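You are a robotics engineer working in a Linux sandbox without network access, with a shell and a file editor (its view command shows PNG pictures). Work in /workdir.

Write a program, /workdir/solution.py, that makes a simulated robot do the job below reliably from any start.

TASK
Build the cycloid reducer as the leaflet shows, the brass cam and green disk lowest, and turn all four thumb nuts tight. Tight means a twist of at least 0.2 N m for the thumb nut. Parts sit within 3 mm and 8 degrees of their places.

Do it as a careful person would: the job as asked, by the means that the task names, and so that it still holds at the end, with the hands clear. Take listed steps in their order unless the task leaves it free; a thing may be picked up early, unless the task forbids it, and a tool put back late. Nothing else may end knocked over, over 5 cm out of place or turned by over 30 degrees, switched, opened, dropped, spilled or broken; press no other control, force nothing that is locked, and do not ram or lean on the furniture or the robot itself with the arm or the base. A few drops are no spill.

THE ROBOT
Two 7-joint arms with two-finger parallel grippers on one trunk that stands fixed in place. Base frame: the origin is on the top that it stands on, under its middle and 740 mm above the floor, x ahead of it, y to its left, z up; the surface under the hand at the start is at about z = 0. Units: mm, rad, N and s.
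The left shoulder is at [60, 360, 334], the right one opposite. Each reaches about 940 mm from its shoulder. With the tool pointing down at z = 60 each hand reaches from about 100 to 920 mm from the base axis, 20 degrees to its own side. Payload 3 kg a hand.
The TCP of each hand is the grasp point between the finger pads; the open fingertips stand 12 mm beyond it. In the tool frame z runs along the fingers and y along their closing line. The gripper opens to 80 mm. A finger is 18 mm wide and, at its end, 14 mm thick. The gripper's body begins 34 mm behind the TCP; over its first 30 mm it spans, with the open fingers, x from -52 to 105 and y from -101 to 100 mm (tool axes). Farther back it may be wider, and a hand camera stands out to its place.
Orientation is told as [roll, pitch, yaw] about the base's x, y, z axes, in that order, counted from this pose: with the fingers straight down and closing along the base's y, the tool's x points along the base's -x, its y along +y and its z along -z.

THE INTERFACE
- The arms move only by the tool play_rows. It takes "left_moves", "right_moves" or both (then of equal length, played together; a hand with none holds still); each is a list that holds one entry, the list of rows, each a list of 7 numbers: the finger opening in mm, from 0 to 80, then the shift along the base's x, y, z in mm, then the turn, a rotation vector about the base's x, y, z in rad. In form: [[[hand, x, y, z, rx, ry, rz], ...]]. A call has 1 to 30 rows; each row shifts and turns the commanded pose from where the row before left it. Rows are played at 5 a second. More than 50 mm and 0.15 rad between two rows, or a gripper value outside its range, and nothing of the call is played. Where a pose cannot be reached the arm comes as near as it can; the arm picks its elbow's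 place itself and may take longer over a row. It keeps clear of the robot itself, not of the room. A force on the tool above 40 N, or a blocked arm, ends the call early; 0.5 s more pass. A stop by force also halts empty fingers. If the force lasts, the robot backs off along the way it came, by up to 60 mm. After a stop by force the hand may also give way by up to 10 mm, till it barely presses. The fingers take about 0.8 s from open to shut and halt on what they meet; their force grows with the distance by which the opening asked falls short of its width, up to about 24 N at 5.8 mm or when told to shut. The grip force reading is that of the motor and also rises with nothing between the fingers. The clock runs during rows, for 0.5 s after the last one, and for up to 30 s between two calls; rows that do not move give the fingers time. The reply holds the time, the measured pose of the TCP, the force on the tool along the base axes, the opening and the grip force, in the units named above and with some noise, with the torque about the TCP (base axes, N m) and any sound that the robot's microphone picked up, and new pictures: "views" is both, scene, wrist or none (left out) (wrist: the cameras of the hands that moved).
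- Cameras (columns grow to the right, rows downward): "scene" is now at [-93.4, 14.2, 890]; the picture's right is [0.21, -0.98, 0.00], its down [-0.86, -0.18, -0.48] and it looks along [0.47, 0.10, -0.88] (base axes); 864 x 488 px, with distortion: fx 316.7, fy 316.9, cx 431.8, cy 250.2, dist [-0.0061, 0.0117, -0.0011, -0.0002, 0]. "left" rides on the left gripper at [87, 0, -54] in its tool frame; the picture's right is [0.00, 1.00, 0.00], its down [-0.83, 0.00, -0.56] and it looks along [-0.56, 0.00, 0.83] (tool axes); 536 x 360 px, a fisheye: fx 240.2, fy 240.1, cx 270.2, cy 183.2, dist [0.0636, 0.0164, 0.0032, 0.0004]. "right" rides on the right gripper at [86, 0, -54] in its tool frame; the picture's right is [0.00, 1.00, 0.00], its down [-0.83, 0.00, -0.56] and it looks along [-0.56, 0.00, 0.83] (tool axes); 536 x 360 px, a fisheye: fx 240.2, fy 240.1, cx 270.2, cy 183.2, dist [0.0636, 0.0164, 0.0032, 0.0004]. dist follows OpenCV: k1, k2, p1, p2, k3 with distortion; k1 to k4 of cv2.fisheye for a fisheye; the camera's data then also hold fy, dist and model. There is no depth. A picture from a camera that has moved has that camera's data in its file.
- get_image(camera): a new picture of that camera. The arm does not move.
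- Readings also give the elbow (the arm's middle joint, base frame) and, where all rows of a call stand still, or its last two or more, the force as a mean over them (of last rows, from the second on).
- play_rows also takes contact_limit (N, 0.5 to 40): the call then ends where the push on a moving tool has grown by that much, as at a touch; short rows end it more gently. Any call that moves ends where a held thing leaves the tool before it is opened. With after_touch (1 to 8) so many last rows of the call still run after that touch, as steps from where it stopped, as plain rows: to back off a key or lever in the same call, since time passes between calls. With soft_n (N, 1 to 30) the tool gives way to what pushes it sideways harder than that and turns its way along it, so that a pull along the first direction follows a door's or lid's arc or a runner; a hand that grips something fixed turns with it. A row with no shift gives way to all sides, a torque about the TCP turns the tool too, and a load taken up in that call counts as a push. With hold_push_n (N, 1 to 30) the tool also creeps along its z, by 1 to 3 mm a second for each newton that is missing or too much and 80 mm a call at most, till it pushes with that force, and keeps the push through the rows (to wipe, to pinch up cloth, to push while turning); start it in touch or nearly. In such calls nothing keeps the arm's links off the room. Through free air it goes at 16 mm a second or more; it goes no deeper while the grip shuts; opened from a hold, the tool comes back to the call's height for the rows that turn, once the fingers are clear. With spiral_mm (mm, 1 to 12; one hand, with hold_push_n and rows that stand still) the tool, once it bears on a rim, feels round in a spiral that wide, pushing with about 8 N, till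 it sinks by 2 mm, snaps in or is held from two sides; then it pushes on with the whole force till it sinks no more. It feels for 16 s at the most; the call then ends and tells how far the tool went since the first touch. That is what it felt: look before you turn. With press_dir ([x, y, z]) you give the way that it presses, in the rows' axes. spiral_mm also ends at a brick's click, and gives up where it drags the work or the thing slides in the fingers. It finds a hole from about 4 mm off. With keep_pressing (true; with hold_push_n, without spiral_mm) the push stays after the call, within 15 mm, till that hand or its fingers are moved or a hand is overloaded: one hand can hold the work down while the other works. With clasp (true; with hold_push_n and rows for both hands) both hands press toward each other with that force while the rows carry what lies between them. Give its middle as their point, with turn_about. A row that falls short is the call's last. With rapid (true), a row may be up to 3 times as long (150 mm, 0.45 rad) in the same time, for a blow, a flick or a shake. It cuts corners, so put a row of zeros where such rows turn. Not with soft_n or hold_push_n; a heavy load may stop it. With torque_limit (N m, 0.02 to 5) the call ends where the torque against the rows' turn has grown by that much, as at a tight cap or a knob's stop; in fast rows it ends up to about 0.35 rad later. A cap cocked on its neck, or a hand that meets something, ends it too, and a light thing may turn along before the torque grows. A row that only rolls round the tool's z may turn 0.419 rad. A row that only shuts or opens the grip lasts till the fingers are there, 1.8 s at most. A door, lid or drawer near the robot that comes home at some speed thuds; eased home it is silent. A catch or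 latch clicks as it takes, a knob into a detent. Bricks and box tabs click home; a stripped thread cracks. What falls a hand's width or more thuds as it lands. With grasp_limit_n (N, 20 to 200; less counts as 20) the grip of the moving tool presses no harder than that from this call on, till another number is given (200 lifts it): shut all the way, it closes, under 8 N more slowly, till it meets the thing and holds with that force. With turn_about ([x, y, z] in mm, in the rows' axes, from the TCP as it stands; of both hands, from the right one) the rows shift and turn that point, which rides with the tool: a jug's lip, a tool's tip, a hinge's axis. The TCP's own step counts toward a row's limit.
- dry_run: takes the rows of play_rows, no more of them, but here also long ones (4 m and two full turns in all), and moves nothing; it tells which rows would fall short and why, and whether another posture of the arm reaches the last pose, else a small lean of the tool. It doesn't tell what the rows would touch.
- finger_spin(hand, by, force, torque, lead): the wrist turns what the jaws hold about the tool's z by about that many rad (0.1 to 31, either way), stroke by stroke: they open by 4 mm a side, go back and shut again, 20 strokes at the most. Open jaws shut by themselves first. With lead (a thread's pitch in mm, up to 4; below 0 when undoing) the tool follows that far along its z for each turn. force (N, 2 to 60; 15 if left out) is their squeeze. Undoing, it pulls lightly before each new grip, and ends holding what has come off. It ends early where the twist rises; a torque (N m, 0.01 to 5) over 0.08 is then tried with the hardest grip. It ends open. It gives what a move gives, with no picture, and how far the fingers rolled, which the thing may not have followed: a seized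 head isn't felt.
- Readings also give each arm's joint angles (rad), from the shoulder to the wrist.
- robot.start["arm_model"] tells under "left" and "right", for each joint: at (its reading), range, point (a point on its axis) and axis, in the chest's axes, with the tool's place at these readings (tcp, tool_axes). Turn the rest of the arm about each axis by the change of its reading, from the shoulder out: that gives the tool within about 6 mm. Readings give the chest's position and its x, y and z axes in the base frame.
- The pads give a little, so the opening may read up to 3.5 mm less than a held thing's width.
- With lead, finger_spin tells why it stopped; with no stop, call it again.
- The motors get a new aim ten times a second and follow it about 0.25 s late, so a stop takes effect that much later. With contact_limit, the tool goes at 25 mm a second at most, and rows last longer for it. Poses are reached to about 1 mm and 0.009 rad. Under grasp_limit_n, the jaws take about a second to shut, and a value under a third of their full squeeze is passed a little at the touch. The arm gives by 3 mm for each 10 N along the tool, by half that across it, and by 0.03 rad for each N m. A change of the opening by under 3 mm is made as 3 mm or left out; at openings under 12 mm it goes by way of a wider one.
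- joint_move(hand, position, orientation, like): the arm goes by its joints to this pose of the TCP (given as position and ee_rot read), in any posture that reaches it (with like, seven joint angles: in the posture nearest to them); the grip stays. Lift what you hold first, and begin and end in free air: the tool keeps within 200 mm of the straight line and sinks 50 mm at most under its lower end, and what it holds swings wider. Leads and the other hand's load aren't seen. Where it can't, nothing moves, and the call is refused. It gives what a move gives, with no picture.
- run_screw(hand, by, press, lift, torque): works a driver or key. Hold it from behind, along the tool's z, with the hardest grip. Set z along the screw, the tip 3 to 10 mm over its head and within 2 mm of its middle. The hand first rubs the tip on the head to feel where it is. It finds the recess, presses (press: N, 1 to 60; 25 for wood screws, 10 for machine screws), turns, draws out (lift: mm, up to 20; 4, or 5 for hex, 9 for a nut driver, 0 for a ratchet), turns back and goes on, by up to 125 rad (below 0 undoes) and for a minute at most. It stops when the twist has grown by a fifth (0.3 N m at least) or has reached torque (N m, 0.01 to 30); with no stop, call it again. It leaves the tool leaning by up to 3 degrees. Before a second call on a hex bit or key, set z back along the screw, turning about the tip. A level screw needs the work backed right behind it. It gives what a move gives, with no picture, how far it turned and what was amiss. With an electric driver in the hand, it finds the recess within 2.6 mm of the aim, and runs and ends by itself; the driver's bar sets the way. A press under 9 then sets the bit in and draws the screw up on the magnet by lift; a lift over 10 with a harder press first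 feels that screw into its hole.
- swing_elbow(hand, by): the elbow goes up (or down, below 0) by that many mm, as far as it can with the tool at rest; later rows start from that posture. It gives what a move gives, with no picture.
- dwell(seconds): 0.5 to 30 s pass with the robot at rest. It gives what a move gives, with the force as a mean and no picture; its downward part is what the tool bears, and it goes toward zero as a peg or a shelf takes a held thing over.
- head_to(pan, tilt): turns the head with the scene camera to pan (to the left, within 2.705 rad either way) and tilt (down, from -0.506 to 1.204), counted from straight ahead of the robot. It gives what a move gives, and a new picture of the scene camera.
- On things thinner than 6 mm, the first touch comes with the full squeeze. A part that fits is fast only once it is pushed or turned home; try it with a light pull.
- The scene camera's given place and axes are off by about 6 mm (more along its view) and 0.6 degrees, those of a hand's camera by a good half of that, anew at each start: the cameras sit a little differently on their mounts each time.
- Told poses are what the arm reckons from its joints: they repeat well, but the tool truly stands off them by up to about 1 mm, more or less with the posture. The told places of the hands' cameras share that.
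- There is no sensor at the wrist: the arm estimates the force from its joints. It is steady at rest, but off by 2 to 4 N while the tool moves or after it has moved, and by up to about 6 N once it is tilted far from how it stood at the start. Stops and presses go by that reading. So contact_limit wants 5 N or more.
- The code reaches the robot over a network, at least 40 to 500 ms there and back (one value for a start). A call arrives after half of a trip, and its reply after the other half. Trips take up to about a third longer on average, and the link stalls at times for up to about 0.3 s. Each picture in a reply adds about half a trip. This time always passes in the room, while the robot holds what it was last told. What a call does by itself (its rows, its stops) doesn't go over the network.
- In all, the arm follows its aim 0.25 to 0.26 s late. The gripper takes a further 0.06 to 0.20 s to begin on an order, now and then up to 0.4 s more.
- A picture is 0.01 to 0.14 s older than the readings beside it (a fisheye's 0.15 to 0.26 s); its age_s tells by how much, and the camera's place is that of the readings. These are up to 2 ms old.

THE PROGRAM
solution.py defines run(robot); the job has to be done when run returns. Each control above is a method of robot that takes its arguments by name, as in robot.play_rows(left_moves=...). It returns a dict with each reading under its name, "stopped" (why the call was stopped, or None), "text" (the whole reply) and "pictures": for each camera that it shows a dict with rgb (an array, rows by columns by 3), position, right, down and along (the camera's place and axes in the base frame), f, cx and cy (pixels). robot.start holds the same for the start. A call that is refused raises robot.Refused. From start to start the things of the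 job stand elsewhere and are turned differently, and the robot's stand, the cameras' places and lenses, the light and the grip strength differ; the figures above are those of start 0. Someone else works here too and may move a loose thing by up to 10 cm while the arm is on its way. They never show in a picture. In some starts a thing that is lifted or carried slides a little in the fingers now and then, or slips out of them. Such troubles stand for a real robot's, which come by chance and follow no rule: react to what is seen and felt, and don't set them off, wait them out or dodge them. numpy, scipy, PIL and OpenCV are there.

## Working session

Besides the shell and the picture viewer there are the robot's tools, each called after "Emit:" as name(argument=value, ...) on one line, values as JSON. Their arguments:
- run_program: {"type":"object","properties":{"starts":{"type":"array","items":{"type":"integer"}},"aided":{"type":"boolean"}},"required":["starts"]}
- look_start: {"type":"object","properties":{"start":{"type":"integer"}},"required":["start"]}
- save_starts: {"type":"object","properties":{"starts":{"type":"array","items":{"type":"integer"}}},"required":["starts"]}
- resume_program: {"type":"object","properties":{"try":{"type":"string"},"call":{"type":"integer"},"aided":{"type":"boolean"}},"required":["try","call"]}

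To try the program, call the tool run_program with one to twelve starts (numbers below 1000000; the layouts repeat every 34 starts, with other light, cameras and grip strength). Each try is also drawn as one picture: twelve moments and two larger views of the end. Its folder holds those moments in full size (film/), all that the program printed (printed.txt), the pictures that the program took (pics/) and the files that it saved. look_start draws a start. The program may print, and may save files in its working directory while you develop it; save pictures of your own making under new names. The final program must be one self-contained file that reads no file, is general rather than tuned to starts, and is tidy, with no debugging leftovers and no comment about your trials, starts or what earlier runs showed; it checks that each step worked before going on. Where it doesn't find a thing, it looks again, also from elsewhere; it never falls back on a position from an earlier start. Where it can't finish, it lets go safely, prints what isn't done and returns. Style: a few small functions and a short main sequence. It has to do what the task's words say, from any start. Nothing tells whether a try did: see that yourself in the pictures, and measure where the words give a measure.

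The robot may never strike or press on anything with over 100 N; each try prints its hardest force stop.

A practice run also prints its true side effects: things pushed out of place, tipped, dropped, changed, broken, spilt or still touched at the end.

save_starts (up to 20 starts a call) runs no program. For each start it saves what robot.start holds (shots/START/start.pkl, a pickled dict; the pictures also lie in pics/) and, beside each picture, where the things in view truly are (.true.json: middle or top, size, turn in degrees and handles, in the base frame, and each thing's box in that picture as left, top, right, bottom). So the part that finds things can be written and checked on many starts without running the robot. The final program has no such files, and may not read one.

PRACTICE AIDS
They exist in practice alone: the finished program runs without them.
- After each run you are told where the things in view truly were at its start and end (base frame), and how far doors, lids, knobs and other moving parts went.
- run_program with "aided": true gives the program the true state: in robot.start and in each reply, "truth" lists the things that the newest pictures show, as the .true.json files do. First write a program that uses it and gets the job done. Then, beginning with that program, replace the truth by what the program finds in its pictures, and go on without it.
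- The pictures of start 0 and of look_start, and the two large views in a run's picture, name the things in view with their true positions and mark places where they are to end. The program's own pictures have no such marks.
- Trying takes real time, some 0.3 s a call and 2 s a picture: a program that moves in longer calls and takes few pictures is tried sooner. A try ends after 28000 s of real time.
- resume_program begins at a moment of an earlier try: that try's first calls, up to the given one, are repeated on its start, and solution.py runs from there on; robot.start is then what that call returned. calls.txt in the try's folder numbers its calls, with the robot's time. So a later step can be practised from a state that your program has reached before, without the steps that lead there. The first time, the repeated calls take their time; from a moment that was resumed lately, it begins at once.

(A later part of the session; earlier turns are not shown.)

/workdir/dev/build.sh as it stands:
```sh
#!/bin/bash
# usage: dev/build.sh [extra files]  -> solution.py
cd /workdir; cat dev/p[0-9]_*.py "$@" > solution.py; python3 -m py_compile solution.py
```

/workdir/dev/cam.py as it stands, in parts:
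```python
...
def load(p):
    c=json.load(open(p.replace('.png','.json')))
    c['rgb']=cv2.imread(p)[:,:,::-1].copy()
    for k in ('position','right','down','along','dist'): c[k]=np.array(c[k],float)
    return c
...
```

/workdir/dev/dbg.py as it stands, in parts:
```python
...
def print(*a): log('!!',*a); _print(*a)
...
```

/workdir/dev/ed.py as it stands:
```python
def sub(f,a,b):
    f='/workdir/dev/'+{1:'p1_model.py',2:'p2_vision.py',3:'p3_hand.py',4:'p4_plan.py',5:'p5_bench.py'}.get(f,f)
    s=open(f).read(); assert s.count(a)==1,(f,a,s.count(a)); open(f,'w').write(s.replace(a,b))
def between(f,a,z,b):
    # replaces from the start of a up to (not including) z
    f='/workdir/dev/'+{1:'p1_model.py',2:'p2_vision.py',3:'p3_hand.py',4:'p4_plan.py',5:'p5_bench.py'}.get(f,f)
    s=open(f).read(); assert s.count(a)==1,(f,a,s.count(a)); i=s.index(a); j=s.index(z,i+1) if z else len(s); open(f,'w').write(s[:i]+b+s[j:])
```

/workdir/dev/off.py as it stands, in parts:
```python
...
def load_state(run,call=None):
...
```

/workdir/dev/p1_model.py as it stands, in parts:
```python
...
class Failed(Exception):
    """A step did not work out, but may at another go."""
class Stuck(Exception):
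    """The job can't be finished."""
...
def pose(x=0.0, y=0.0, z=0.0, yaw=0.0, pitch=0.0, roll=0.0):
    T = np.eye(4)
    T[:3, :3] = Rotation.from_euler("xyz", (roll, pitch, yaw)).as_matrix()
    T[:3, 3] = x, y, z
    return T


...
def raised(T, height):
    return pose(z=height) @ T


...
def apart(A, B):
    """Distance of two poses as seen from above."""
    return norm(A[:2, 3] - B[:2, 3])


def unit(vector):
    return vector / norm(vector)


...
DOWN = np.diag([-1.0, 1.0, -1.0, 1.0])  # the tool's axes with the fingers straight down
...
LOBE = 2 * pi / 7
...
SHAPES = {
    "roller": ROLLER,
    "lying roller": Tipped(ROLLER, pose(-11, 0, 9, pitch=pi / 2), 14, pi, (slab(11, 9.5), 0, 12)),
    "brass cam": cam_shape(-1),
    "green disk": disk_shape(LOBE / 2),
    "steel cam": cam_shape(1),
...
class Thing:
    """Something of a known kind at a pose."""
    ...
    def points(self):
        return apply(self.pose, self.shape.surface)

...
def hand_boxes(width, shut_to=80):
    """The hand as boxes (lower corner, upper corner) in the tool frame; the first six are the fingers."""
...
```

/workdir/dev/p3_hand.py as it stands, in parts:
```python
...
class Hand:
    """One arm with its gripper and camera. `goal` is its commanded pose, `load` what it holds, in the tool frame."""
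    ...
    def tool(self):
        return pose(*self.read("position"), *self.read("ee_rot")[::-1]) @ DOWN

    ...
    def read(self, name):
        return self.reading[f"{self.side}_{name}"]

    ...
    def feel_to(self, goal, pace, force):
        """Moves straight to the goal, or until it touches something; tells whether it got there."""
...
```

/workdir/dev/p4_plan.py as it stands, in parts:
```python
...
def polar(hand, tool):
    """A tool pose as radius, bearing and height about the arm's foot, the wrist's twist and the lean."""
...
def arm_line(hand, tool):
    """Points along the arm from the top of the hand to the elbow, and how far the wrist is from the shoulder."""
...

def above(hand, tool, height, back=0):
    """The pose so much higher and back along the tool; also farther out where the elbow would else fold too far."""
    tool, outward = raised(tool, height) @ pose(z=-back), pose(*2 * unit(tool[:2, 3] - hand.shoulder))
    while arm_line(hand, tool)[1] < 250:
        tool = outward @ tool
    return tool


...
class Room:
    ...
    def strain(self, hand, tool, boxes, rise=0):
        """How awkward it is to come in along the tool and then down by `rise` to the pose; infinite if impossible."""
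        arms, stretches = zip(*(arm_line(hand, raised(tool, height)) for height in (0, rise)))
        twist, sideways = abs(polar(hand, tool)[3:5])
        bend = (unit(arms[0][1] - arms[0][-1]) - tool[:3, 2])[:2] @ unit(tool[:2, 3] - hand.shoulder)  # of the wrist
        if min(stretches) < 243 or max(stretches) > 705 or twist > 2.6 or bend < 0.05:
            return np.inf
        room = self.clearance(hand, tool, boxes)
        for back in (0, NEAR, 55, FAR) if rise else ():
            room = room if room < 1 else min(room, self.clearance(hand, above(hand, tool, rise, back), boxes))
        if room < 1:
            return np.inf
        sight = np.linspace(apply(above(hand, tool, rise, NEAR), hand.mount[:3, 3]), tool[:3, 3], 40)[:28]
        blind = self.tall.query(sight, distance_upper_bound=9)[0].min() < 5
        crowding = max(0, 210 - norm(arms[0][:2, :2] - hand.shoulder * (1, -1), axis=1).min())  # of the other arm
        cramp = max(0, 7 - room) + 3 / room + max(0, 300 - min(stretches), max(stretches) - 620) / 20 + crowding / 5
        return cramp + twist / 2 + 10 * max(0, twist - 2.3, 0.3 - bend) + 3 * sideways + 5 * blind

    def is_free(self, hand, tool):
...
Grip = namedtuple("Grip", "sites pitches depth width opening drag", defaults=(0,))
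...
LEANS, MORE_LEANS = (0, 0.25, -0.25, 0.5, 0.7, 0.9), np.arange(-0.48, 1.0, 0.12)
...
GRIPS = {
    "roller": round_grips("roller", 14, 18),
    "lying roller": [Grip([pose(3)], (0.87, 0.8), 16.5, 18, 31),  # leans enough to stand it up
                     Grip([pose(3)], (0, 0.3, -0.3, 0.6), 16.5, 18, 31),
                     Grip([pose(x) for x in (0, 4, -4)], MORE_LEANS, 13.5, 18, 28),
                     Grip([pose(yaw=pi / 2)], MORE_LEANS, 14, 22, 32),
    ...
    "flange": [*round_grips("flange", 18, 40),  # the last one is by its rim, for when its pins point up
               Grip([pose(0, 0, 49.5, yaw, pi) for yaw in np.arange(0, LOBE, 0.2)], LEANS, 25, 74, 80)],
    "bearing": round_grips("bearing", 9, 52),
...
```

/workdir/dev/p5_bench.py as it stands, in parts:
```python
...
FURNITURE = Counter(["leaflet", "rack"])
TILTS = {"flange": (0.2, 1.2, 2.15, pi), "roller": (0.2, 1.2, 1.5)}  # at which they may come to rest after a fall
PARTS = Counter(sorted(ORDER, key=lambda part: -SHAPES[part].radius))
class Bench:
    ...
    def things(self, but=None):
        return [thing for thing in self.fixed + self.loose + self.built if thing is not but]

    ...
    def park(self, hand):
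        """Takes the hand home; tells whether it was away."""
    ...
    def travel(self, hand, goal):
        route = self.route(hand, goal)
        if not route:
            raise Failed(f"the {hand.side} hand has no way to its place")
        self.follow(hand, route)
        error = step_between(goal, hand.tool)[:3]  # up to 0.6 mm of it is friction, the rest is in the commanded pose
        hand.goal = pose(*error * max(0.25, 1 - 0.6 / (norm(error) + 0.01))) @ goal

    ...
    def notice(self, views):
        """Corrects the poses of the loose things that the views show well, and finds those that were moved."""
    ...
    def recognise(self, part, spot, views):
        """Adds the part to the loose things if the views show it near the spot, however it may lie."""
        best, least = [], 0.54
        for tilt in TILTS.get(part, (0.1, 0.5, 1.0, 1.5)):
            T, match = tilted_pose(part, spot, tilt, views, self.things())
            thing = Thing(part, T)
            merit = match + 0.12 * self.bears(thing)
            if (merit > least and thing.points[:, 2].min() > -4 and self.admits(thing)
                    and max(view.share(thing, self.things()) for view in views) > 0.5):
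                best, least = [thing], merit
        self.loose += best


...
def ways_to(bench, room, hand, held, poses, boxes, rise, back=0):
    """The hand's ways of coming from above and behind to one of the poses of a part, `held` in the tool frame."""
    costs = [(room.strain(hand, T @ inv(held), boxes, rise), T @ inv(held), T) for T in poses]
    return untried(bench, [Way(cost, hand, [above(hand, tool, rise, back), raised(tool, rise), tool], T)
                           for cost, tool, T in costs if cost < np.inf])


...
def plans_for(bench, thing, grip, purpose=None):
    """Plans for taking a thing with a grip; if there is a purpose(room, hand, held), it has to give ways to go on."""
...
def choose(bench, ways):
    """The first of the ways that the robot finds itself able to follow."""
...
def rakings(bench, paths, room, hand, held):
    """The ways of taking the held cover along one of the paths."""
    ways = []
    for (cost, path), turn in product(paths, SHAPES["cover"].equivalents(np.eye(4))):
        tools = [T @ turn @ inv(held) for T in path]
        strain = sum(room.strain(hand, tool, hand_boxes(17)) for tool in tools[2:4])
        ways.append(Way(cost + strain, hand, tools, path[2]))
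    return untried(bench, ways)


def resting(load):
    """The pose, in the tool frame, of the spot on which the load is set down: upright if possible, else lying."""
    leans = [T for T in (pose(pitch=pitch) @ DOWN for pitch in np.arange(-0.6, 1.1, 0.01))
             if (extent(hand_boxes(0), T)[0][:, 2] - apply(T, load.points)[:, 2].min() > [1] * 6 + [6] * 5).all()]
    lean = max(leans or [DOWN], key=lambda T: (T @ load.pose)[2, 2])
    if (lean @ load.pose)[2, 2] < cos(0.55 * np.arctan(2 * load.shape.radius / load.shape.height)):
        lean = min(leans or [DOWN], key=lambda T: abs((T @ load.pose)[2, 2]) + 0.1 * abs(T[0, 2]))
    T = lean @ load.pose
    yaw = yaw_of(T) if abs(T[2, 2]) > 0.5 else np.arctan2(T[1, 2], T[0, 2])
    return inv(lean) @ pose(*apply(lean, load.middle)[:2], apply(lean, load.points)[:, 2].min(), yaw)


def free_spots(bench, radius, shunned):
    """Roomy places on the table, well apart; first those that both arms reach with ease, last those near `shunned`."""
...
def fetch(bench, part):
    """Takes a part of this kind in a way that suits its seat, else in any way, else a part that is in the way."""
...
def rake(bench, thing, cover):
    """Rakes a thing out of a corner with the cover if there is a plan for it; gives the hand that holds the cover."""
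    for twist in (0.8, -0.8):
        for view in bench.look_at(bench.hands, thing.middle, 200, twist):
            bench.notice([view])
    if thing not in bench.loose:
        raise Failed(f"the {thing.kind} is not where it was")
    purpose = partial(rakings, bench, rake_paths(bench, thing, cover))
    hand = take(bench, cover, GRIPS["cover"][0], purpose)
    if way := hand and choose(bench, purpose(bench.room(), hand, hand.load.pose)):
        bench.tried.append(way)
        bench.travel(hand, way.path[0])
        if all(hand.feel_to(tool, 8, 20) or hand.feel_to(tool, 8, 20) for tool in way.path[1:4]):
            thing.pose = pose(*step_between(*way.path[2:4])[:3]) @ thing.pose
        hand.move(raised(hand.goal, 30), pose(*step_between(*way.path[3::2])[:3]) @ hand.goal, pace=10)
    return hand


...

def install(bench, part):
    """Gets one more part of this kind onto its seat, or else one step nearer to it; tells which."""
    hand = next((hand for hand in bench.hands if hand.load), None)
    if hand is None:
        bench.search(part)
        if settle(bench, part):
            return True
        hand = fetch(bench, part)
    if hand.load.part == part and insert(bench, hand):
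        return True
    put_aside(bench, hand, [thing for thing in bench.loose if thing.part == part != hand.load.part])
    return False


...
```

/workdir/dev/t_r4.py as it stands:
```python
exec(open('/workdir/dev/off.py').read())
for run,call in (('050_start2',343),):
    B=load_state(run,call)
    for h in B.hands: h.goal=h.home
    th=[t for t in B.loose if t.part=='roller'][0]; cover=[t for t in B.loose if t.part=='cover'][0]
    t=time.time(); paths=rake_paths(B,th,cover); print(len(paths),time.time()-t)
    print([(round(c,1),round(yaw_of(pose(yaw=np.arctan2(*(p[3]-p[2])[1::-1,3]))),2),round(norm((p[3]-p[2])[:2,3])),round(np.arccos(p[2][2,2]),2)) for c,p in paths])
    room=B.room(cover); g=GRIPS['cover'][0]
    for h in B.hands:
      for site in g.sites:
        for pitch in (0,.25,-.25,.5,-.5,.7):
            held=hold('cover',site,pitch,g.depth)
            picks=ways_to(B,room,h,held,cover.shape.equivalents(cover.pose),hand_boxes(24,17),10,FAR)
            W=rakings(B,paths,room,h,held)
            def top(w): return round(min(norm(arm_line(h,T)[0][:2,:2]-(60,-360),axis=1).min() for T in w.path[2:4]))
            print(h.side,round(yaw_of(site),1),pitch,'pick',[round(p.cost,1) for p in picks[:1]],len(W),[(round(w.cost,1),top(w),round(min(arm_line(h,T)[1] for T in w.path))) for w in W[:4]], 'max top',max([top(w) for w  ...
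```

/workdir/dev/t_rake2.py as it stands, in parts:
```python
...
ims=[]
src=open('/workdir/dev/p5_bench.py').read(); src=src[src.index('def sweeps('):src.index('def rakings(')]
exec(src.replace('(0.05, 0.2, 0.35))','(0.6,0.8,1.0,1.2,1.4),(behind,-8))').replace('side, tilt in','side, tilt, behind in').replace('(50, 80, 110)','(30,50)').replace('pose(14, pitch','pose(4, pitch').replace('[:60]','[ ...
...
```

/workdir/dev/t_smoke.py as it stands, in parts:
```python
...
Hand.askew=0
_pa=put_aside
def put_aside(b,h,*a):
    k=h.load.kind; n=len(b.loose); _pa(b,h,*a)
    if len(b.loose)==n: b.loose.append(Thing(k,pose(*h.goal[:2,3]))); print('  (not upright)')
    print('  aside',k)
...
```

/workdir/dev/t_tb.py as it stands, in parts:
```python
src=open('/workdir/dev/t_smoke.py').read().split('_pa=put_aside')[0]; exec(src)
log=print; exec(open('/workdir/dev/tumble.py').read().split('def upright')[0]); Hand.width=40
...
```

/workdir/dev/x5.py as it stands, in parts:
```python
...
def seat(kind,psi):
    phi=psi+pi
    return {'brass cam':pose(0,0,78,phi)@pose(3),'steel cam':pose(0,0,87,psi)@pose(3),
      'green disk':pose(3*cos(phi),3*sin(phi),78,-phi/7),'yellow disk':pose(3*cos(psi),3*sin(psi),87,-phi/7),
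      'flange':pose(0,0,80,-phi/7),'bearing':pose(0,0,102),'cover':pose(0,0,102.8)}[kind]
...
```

View /workdir/runs/050_start2/film.png

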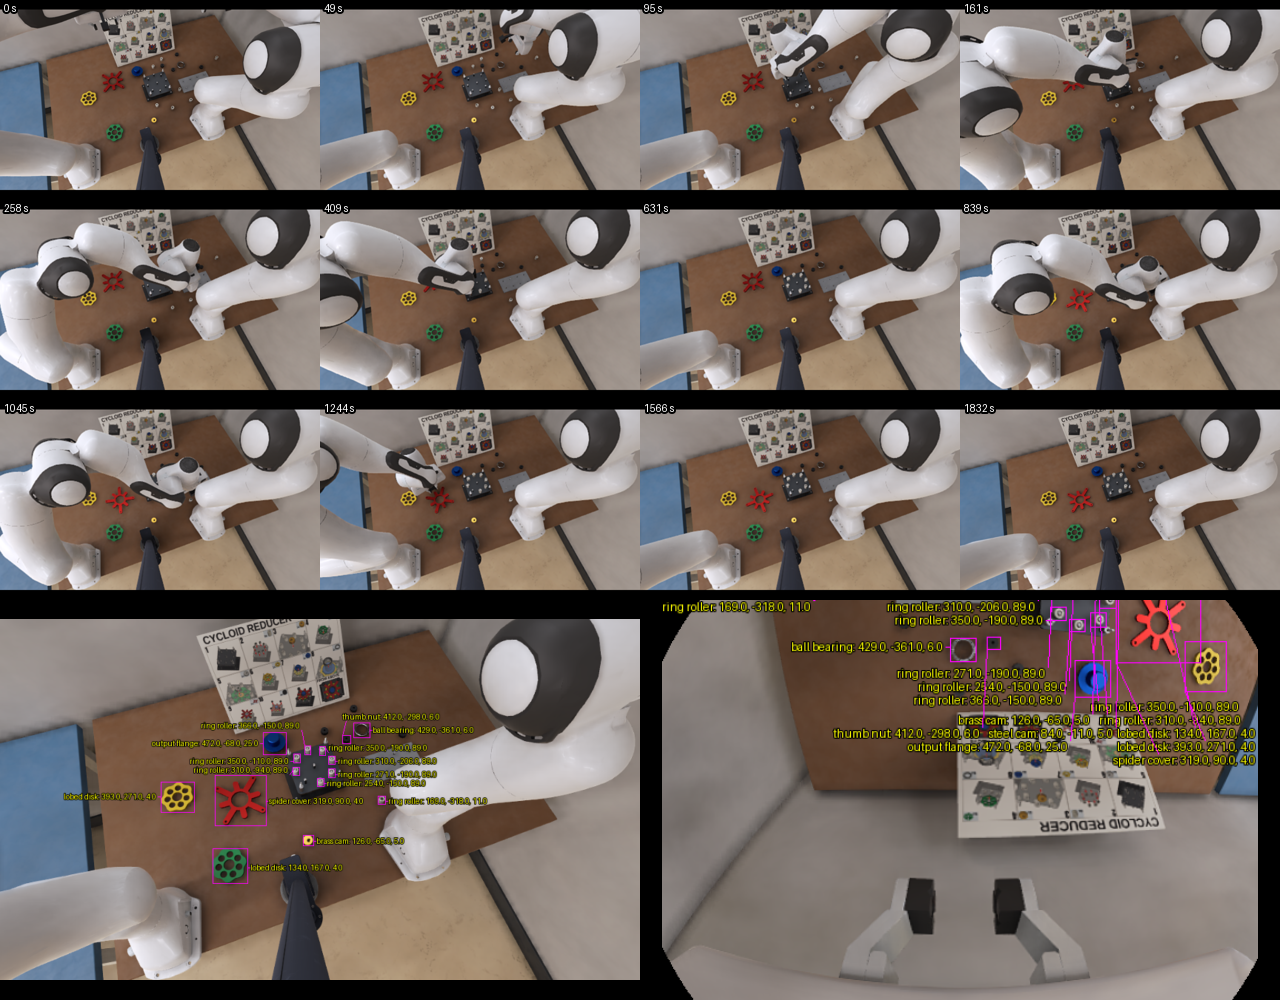

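```bash
cd /workdir; grep "reaches NO" runs/050_start2/log.txt | tail -27 | cut -c1-180 | tail -8; echo; grep "reaches NO" runs/050_start2/log.txt | awk '$7>60 || $6>60' | cut -c1-180 | sort | uniq -c | sort -rn | head -20; echo; grep -n "> grasp left cover\|FAILED" runs/049_start2/log.txt | cut -c1-200;  grep "reaches NO" runs/049_start2/log.txt | awk '$7>60 || $6>60' | cut -c1-180 | sort | uniq -c | sort -rn | head -20; cat dev/mkstate.py
```

```text
    reaches NO choose [ 189.9 -333.7   22.4] fall short: row 22, 23 (row 22: the arm would meet the robot's body; short by 21.0 mm and 0.0 rad; no clear posture reac l [ 499.7  359
    reaches NO choose [ 186.  -337.9   21.8] fall short: row 23, 24 (row 23: the arm would meet the robot's body; short by 67.0 mm and 0.0 rad; no clear posture reac l [ 499.7  359
    reaches NO choose [ 190.9 -332.1   21. ] fall short: row 24, 25 (row 24: the arm would meet the robot's body; short by 87.0 mm and 0.0 rad; no clear posture reac l [ 499.7  359
    reaches NO choose [ 312.  -374.4  113.4] fall short: row 4, 5, 6, 7, 8, 9, 10, 11, 12, 13, 14, 15 (row 4: the arm would meet the other arm; short by 115.0 mm and l [ 192.7 -293
    reaches NO choose [ 304.7 -368.3  132. ] fall short: row 4, 5, 6, 7, 8, 9, 10, 11, 12, 13, 14, 15 (row 4: the arm would meet the other arm; short by 96.0 mm and  l [ 192.7 -293
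    reaches NO choose [ 311.5 -374.3  114.4] fall short: row 4, 5, 6, 7, 8, 9, 10, 11, 12, 13, 14, 15 (row 4: the arm would meet the other arm; short by 91.0 mm and  l [ 192.7 -293
    reaches NO choose [ 300.9 -378.4  111.5] fall short: row 13, 15, 16, 17, 18, 19, 20, 21 (row 13: the arm is stretched; short by 5.0 mm and 0.052 rad; no clear po l [ 192.7 -293
    reaches NO choose [ 300.9 -378.4  111.5] fall short: row 6, 7, 8, 9, 10, 11, 12, 13, 14 (row 6: the arm would meet the other arm; short by 7.0 mm and 0.052 rad;  l [ 192.7 -293

      1     reaches NO choose [ 305.1 -368.2  132. ] fall short: row 4, 5, 6, 7, 8, 9, 10, 11, 12, 13, 14, 15 (row 4: the arm would meet the other arm; short by 96.0 mm and  l [ 192.7 -293
      1     reaches NO choose [ 305.1 -368.1  132. ] fall short: row 4, 5, 6, 7, 8, 9, 10, 11, 12, 13, 14, 15 (row 4: the arm would meet the other arm; short by 100.0 mm and l [ 191.3 -293
      1     reaches NO choose [ 305.  -368.4  132. ] fall short: row 4, 5, 6, 7, 8, 9, 10, 11, 12, 13, 14, 15 (row 4: the arm would meet the other arm; short by 98.0 mm and  l [ 192.1 -294
      1     reaches NO choose [ 305.  -368.1  132. ] fall short: row 4, 5, 6, 7, 8, 9, 10, 11, 12, 13, 14, 15 (row 4: the arm would meet the other arm; short by 98.0 mm and  l [ 192.5 -294
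      1     reaches NO choose [ 304.7 -368.3  132. ] fall short: row 4, 5, 6, 7, 8, 9, 10, 11, 12, 13, 14, 15 (row 4: the arm would meet the other arm; short by 96.0 mm and  l [ 192.7 -293

121:    move FAILED <grasp l [ 165.3 -194.3   56.3] F [-2.7 -1.1  1.2] w 0.0 el 26 stopped in row 5 (left hand): the held thing left the tool; the commanded pose is now the measured one [1.429, 0.529,
213:    move FAILED <grasp r [ 204.9 -561.1   54.3] F [ 0.7  0.8 -2.3] w 0.0 el 22 stopped in row 5 (right hand): the held thing left the tool; the commanded pose is now the measured one [-0.447, 0.12
322:  > grasp left cover [460.8 101.   -0. ] tilt 0.00 grip [0] polar [ 525.8  -30.3   15.6 -111.3   -5.8   13.1] call 365
335:    move FAILED <rake l [ 283.4 -407.1  143. ] F [-0.3  0.2  0.4] w 17.3 el 55  [0.951, 1.063, 0.543, 1.049, -0.391, 1.019, -1.709]
385:  > grasp left cover [ 320.    90.3    0. ] tilt 0.00 grip [0] polar [366.5 -37.8  15.6 -40.6 -14.3  -1.1] call 438
394:    move FAILED <grasp l [ 349.7  141.1   49.8] F [ 0.2 -1.5  0.8] w 0.0 el 9 stopped in row 5 (left hand): the held thing left the tool; the commanded pose is now the measured one [0.202, 0.227, 
442:  > grasp left cover [ 319.8   97.8    0. ] tilt 0.00 grip [0] polar [421.3 -43.7  16.5  56.2  -5.6  28.1] call 499
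453:    move FAILED <follow l [ 396.7   35.1  155.3] F [-2.3 -0.6  0.7] w 0.0 el 7 stopped in row 4 (left hand): the held thing left the tool; the commanded pose is now the measured one [0.792, 0.286,
499:  > grasp left cover [ 374.5   53.2    0. ] tilt 0.00 grip [0] polar [440.8 -37.3  15.6 -50.2 -14.3   1.3] call 562
508:    move FAILED <grasp l [ 414.1   98.9   50.2] F [-2.  -3.  -0.3] w 0.0 el 56 stopped in row 5 (left hand): the held thing left the tool; the commanded pose is now the measured one [-0.01, 0.386,
555:  > grasp left cover [ 374.1   55.1    0. ] tilt 0.00 grip [0] polar [439.3 -37.2  13.7 -50.3   0.    0. ] call 622
617:  > grasp left cover [ 320.    90.3    0. ] tilt 0.00 grip [0] polar [401.6 -39.2  15.6 -78.6 -11.9   7.9] call 696
626:    move FAILED <grasp l [ 376.4  108.8   49.3] F [-2.9 -0.7  0.6] w 0.0 el 40 stopped in row 5 (left hand): the held thing left the tool; the commanded pose is now the measured one [0.12, 0.319, 
673:  > grasp left cover [ 320.    91.7    0. ] tilt 0.00 grip [0] polar [421.8 -49.2  16.6  21.1  11.6  26.2] call 756
import sys
# mk.py statefile -> dev/res.py
open('/workdir/dev/res.py','w').write('\nSTATE=%r\n'%open(sys.argv[1],'rb').read())
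```

```bash
cd /workdir/dev; grep -h "    tilted " ../runs/04[3-9]*/log.txt ../runs/050*/log.txt | grep -v flange | awk '{n=($2=="steel"||$2=="brass"||$2=="green"||$2=="yellow")?$2" "$3:$2; m=(n==$2)?$3:$4; if(m>0.3 && m<0.45) print}' | cut -c1-90 | head -40; cat > t_f3.py <<'EOF'
exec(open('/workdir/dev/off.py').read())
for run,call in (('050_start30',178),):
    B=load_state(run,call)
    for h in B.hands: h.goal=h.home
    th=[t for t in B.loose if t.part=='flange'][0]; print(th.middle,th.pose[:3,2],[(t.kind,t.middle) for t in B.things() if apart(t.pose,th.pose)<230])
    for k,g in enumerate(GRIPS['flange']):
        P=plans_for(B,th,g); print(k,len(P),[(round(p.cost,1),p.picks[0].hand.side,polar(p.picks[0].hand,p.picks[0].path[-1])) for p in P[:3]])
EOF
python3 t_f3.py; grep "reaches NO" ../runs/050_start30/log.txt | cut -c1-200 | tail; grep -n "is not as it was" -B12 ../runs/050_start{4,10,19,23}/log.txt | grep "confirm<close\|> grasp" | cut -c1-170
```

```text
    tilted green disk 0.36 [ 308.8   47.7   84.3] tilt 0.63 call 241
    tilted green disk 0.34 [ 302.2   47.1   80.1] tilt 1.03 call 241
    tilted nut 0.39 [ 253.3  122.3   75.1] tilt 0.39 call 505
    tilted nut 0.42 [ 253.1  122.3   77.7] tilt 0.89 call 505
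    tilted nut 0.36 [ 255.4  120.7   75.9] tilt 1.63 call 505
    tilted nut 0.42 [ 370.4   91.9  117.5] tilt 0.25 call 748
    tilted nut 0.32 [ 260.3  122.8   71.1] tilt 1.52 call 759
    tilted nut 0.44 [ 257.4  102.    16. ] tilt 0.42 call 791
    tilted yellow disk 0.34 [ 306.8   55.5   90.1] tilt 0.62 call 258
    tilted yellow disk 0.37 [ 325.7   42.4   77.2] tilt 1.59 call 258
    tilted bearing 0.39 [585.8 -79.6  24.1] tilt 0.73 call 596
    tilted bearing 0.42 [586.3 -78.7  23.8] tilt 0.98 call 596
    tilted bearing 0.37 [595.7 -67.5  22.3] tilt 1.42 call 596
    tilted green disk 0.39 [ 308.4   49.1   91.3] tilt 0.02 call 176
    tilted green disk 0.33 [ 299.4   48.4  101.9] tilt 0.97 call 176
    tilted green disk 0.36 [ 303.7   48.7  103. ] tilt 1.47 call 176
    tilted roller 0.34 [ 399.4 -328.9   13.5] tilt 0.78 call 130
    tilted roller 0.42 [ 444.3 -288.5   12.1] tilt 1.34 call 143
    tilted roller 0.31 [ 444.2 -287.5   15.2] tilt 1.36 call 143
    tilted roller 0.31 [ 189.4 -213.1   11.8] tilt 1.46 call 156
    tilted roller 0.39 [ 186.7 -210.9   15. ] tilt 0.52 call 184
    tilted roller 0.35 [ 189.8 -212.2   11.4] tilt 1.43 call 184
    tilted roller 0.44 [ 444.4 -295.4   11.7] tilt 0.77 call 195
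    tilted roller 0.31 [ 444.1 -288.4   12.8] tilt 1.37 call 195
    tilted roller 0.33 [ 429.9 -376.1   13.9] tilt 1.63 call 206
    tilted green disk 0.31 [ 302.7 -150.4   94.7] tilt 0.77 call 343
    tilted steel cam 0.33 [ 281.8 -182.    16.5] tilt 0.48 call 316
    tilted steel cam 0.33 [ 279.8 -184.9   12.4] tilt 0.91 call 316
    tilted steel cam 0.35 [ 280.5 -187.5   10.6] tilt 1.44 call 316
    tilted steel cam 0.33 [ 278.8 -181.8   12.5] tilt 0.56 call 610
    tilted steel cam 0.38 [ 285.1 -184.5   -3.5] tilt 1.86 call 610
    tilted steel cam 0.33 [ 253.6  104.3   83.1] tilt 0.29 call 624
    tilted steel cam 0.41 [ 253.3  102.6   83.7] tilt 0.75 call 624
    tilted steel cam 0.37 [ 252.3  103.2   82.7] tilt 1.30 call 624
    tilted steel cam 0.37 [ 263.7 -235.7    0. ] tilt 0.22 call 638
    tilted steel cam 0.31 [ 276.2 -236.1    8.9] tilt 1.35 call 638
    tilted yellow disk 0.40 [ 430.4  184.1    4.8] tilt 0.50 call 337
    tilted yellow disk 0.38 [441.6 181.5  -1.5] tilt 1.35 call 337
    tilted yellow disk 0.42 [ 308.6   47.    91.9] tilt 0.70 call 382
    tilted yellow disk 0.40 [ 305.6   62.7  110.9] tilt 1.70 call 382
[386.92 -86.14  27.22] [ 0.07 -0.82 -0.57] [('base', array([310.27,  50.29,  61.29])), ('leaflet', array([570.06,  45.43, 128.63])), ('rack', array([ 279.85, -199.24,    6.95])), ('brass cam', array([180.21, -83.71,   4.49])), ('steel cam', array([447.76, 118.5 ,   4.49])), ('nut', array([ 456.06, -226.09,    5.98])), ('roller', array([ 440.86, -282.62,   11.  ])), ('roller', array([ 385.96, -266.84,   10.99])), ('roller', array([ 493.35, -157.85,   10.98])), ('flange', array([386.92, -86.14,  27.22])), ('roller', array([477.82,  48.81,  11.  ]))]
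0 0 []
1 0 []
2 0 []
3 0 []
4 0 []
5 0 []
```

```bash
cd /workdir/dev; cat > /tmp/e6.py <<'EOF'
exec(open('/workdir/dev/ed.py').read())
sub(1,"    return vector / norm(vector)\n","    return vector / (norm(vector) + 1e-12)\n")
sub(5,"        best, least = [], 0.54\n",'        best, least = [], 0.47 if part == "flange" else 0.54  # the flange is dark and shows few of its edges\n')
sub(5,'''TILTS = {"flange": (0.2, 1.2, 2.15, pi), "roller"''','''FLANGE_ON_ITS_SIDE = 2.15  # its tilt when it lies on the rims of its plate and its hub
TILTS = {"flange": (0.2, 1.2, FLANGE_ON_ITS_SIDE, pi), "roller"''')
sub(5,"  # at which they may come to rest after a fall","  # likely ones after a fall")
sub(5,'''        lean = min(leans or [DOWN], key=lambda T: abs((T @ load.pose)[2, 2]) + 0.1 * abs(T[0, 2]))
''','''        lying = cos(FLANGE_ON_ITS_SIDE) if load.part == "flange" else 0
        lean = min(leans or [DOWN], key=lambda T: abs((T @ load.pose)[2, 2] - lying) + 0.1 * abs(T[0, 2]))
''')
between(5,"def put_aside(","def install(",'''def suits(bench, kind, spot, lie, strictly):
    """Tells whether a part that lies so on the spot could be taken again; if strictly, then so that it gets on."""
    if strictly and kind == "flange" and lie[2, 2] < 0:
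        return plans_for(bench, Thing(kind, spot @ lie), GRIPS[kind][-2])
    thing = Thing(kind, spot)
    return plans_for(bench, thing, GRIPS[kind][0], partial(seatings, bench, thing.part) if strictly else None)


def put_aside(bench, hand, shunned=()):
    """Sets the load down on a free spot, if possible so that it can be taken from there straight to its seat."""
    held, room, opening = resting(hand.load), bench.room(), min(hand.width + 11, 80)
    lie = inv(held) @ hand.load.pose
    kind = "lying roller" if hand.load.kind == "roller" and abs(lie[2, 2]) < 0.5 else hand.load.kind
    turned = [[pose(*spot, 0, yaw) for yaw in np.arange(0, 2 * pi, 0.3)]
              for spot in free_spots(bench, SHAPES[kind].radius, shunned)]
    ways = [way for poses in turned for way in ways_to(bench, room, hand, held, poses, hand_boxes(opening), 20)[:10:2]]
    for strictly, way in product((True, False), ways):
        if suits(bench, kind, way.pose, lie, strictly) and choose(bench, [way]):
            bench.tried.append(way)
            bench.travel(hand, way.path[1])
            hand.feel_to(raised(way.path[2], -1.5), 3, 7)
            if hand.tool[2, 3] > way.path[2][2, 3] + 8:
                raise Failed("the spot is not free")
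            thing = let_go(hand, opening, kind, way.pose)
            if lie[2, 2] > 0.99:  # else it is looked for once it has settled
                bench.loose.append(thing)
            return
    raise Stuck(f"there is no room to set the {kind} down")


''')
sub(4,'''               Grip([pose(0, 0, 49.5, yaw, pi) for yaw in np.arange(0, LOBE, 0.2)], LEANS, 25, 74, 80)],''',
'''               Grip([pose(0, 0, 49.5, yaw, pi) for yaw in np.arange(0, LOBE, 0.2)], np.linspace(-0.9, 0.9, 7), 25, 74, 80)],''')
sub(4,'''        crowding = max(0, 210 - norm(arms[0][:2, :2] - hand.shoulder * (1, -1), axis=1).min())  # of the other arm
        cramp = max(0, 7 - room) + 3 / room + max(0, 300 - min(stretches), max(stretches) - 620) / 20 + crowding / 5
''','''        cramp = max(0, 7 - room) + 3 / room + max(0, 300 - min(stretches), max(stretches) - 620) / 20
        cramp += crowding(hand, tool, 210)
''')
sub(4,'''def above(hand''','''def crowding(hand, tool, gap):
    """A cost for bringing the wrist nearer than the gap to the other arm's foot, as seen from above."""
    return max(0, gap - norm(arm_line(hand, tool)[0][:2, :2] - hand.shoulder * (1, -1), axis=1).min()) / 5


def above(hand''')
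sub(5,"strain = sum(room.strain(hand, tool, hand_boxes(17)) for tool in tools[2:4])","strain = sum(room.strain(hand, tool, hand_boxes(17)) + crowding(hand, tool, 260) for tool in tools[2:4])")
sub(5,'''            bench.notice([view])
    if thing not in bench.loose:
''','''            bench.notice([view])
    for hand in bench.hands:
        bench.park(hand)
    if thing not in bench.loose:
''')
EOF
python3 /tmp/e6.py; python3 t_f3.py; cat >> t_r4.py <<'EOF'
    P=plans_for(B,cover,g,partial(rakings,B,paths))
    for p in P: print(round(p.cost,1),np.arcsin(p.picks[0].path[-1][2,0]).round(2),[round(e.cost,1) for e in p.ends])
EOF
python3 t_r4.py | tail -7; cat > t_f4.py <<'EOF'
exec(open('/workdir/dev/t_smoke.py').read().split("_pa=put_aside")[0])
Hand.width=74
for run,call in (('050_start30',178),('050_start10',199)):
  for rep in range(1):
    B=load_state(run,call)
    for h in B.hands: h.goal=h.home
    if run.endswith('10'): B.loose.append(Thing('flange',pose(279,340,29,2.5,2.15)@pose(z=-24.75)))
    for k in range(4):
        t=time.time(); th=[t for t in B.loose if t.part=='flange'][0]; h=fetch(B,'flange'); ld=h.load; print(run,'took',ld.kind,h.side,'held z',ld.pose[:3,2],'palm gap',34+ld.points[:,2].min())
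        last=[]; _lg=let_go
        def let_go(hand,o,kind,T): last.append(hand.goal@ld.pose); return _lg(hand,o,kind,T)
        n=len(B.loose); put_aside(B,h); let_go=_lg; print('   put at',last[0][:3,3],'tilt',np.arccos(last[0][2,2]),round(time.time()-t))
        if ld.kind=='flange' and last[0][2,2]>.5: break
        if len(B.loose)==n: B.loose.append(Thing(ld.kind,raised(last[0],1.5)))
EOF
python3 t_f4.py
```

```text
[386.92 -86.14  27.22] [ 0.07 -0.82 -0.57] [('base', array([310.27,  50.29,  61.29])), ('leaflet', array([570.06,  45.43, 128.63])), ('rack', array([ 279.85, -199.24,    6.95])), ('brass cam', array([180.21, -83.71,   4.49])), ('steel cam', array([447.76, 118.5 ,   4.49])), ('nut', array([ 456.06, -226.09,    5.98])), ('roller', array([ 440.86, -282.62,   11.  ])), ('roller', array([ 385.96, -266.84,   10.99])), ('roller', array([ 493.35, -157.85,   10.98])), ('flange', array([386.92, -86.14,  27.22])), ('roller', array([477.82,  48.81,  11.  ]))]
0 0 []
1 0 []
2 0 []
3 0 []
4 0 []
5 5 [(np.float64(7.9), 'right', array([433.75,   0.71,  37.31,   0.49,   0.14,   0.42])), (np.float64(8.3), 'right', array([433.27,   0.72,  37.51,   0.36,   0.09,   0.27])), (np.float64(10.1), 'right', array([432.79,   0.72,  37.62,   0.24,   0.02,   0.13]))]
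right 3.1 -0.5 pick [np.float64(5.5)] 0 [] max top 0
right 3.1 0.7 pick [np.float64(0.8)] 0 [] max top 0
-22.2 0.5 [np.float64(-27.6), np.float64(-24.3)]
-18.5 -0.25 [np.float64(-22.8), np.float64(-12.1)]
-18.0 0.25 [np.float64(-21.6)]
7.5 0.0 [np.float64(4.8), np.float64(37.0)]
37.8 0.0 [np.float64(35.9)]
050_start30 took flange right held z [ 0.78 -0.    0.62] palm gap 2.2883294979220814
   put at [452.18 -30.56  42.3 ] tilt 2.151592653589792 7
050_start30 took flange right held z [ 1.   -0.    0.03] palm gap 5.349523847096599
   put at [465.75 -39.34  14.76] tilt 0.499999999999999 9
050_start10 took flange left held z [0. 0. 1.] palm gap 20.999999999999986
   put at [ 407.22 -155.8    42.29] tilt 2.1515926535897916 6
050_start10 took flange left held z [ 1.   -0.    0.03] palm gap 5.329866637888276
   put at [ 412.69 -148.87   15.23] tilt 0.4999999999999985 10
```

```bash
cd /workdir; awk 'length>120 {print FILENAME": "FNR": "$0}' dev/p[0-9]_*.py; python3 - <<'EOF'
exec(open('/workdir/dev/ed.py').read())
sub(4,'''               Grip([pose(0, 0, 49.5, yaw, pi) for yaw in np.arange(0, LOBE, 0.2)], np.linspace(-0.9, 0.9, 7), 25, 74, 80)],''',
'''               Grip([pose(0, 0, 49.5, yaw, pi) for yaw in np.arange(0, LOBE, 0.2)], np.linspace(-0.9, 0.9, 7),
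                    25, 74, 80)],''')
sub(5,'''    """Tells whether a part that lies so on the spot could be taken again; if strictly, then so that it gets on."""
    if strictly and kind == "flange" and lie[2, 2] < 0:
        return plans_for(bench, Thing(kind, spot @ lie), GRIPS[kind][-2])
''','''    """Plans for taking a part again that lies so on the spot; if strictly, only those that seat or right it."""
    if strictly and kind == "flange" and lie[2, 2] < 0:
        return plans_for(bench, Thing(kind, spot @ lie), GRIPS[kind][-2])
''')
s=open('/workdir/dev/p5_bench.py').read().replace("def suits(","def next_plans(").replace("if suits(","if next_plans("); open('/workdir/dev/p5_bench.py','w').write(s)
EOF
cd dev; OMP_NUM_THREADS=1 python3 t_smoke.py 13; cd ..; dev/build.sh dev/dbg.py
```

```text
dev/p4_plan.py: 165:                Grip([pose(0, 0, 49.5, yaw, pi) for yaw in np.arange(0, LOBE, 0.2)], np.linspace(-0.9, 0.9, 7), 25, 74, 80)],
Trying again: the roller cannot be reached from here.
  aside cover
  (not upright)
  aside roller
13 19 69
```

```bash
cd /workdir; ls; cat dev/build.sh; wc -l dev/p*.py solution.py
```

```text
__pycache__
dev
pics
runs
shots
solution.py
start0
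#!/bin/bash
# usage: dev/build.sh [extra files]  -> solution.py
cd /workdir; cat dev/p[0-9]_*.py "$@" > solution.py; python3 -m py_compile solution.py
   335 dev/p1_model.py
   283 dev/p2_vision.py
   180 dev/p3_hand.py
   199 dev/p4_plan.py
   701 dev/p5_bench.py
    18 dev/pads.py
    13 dev/pk.py
    10 dev/plot.py
  1782 solution.py
  3521 total
```

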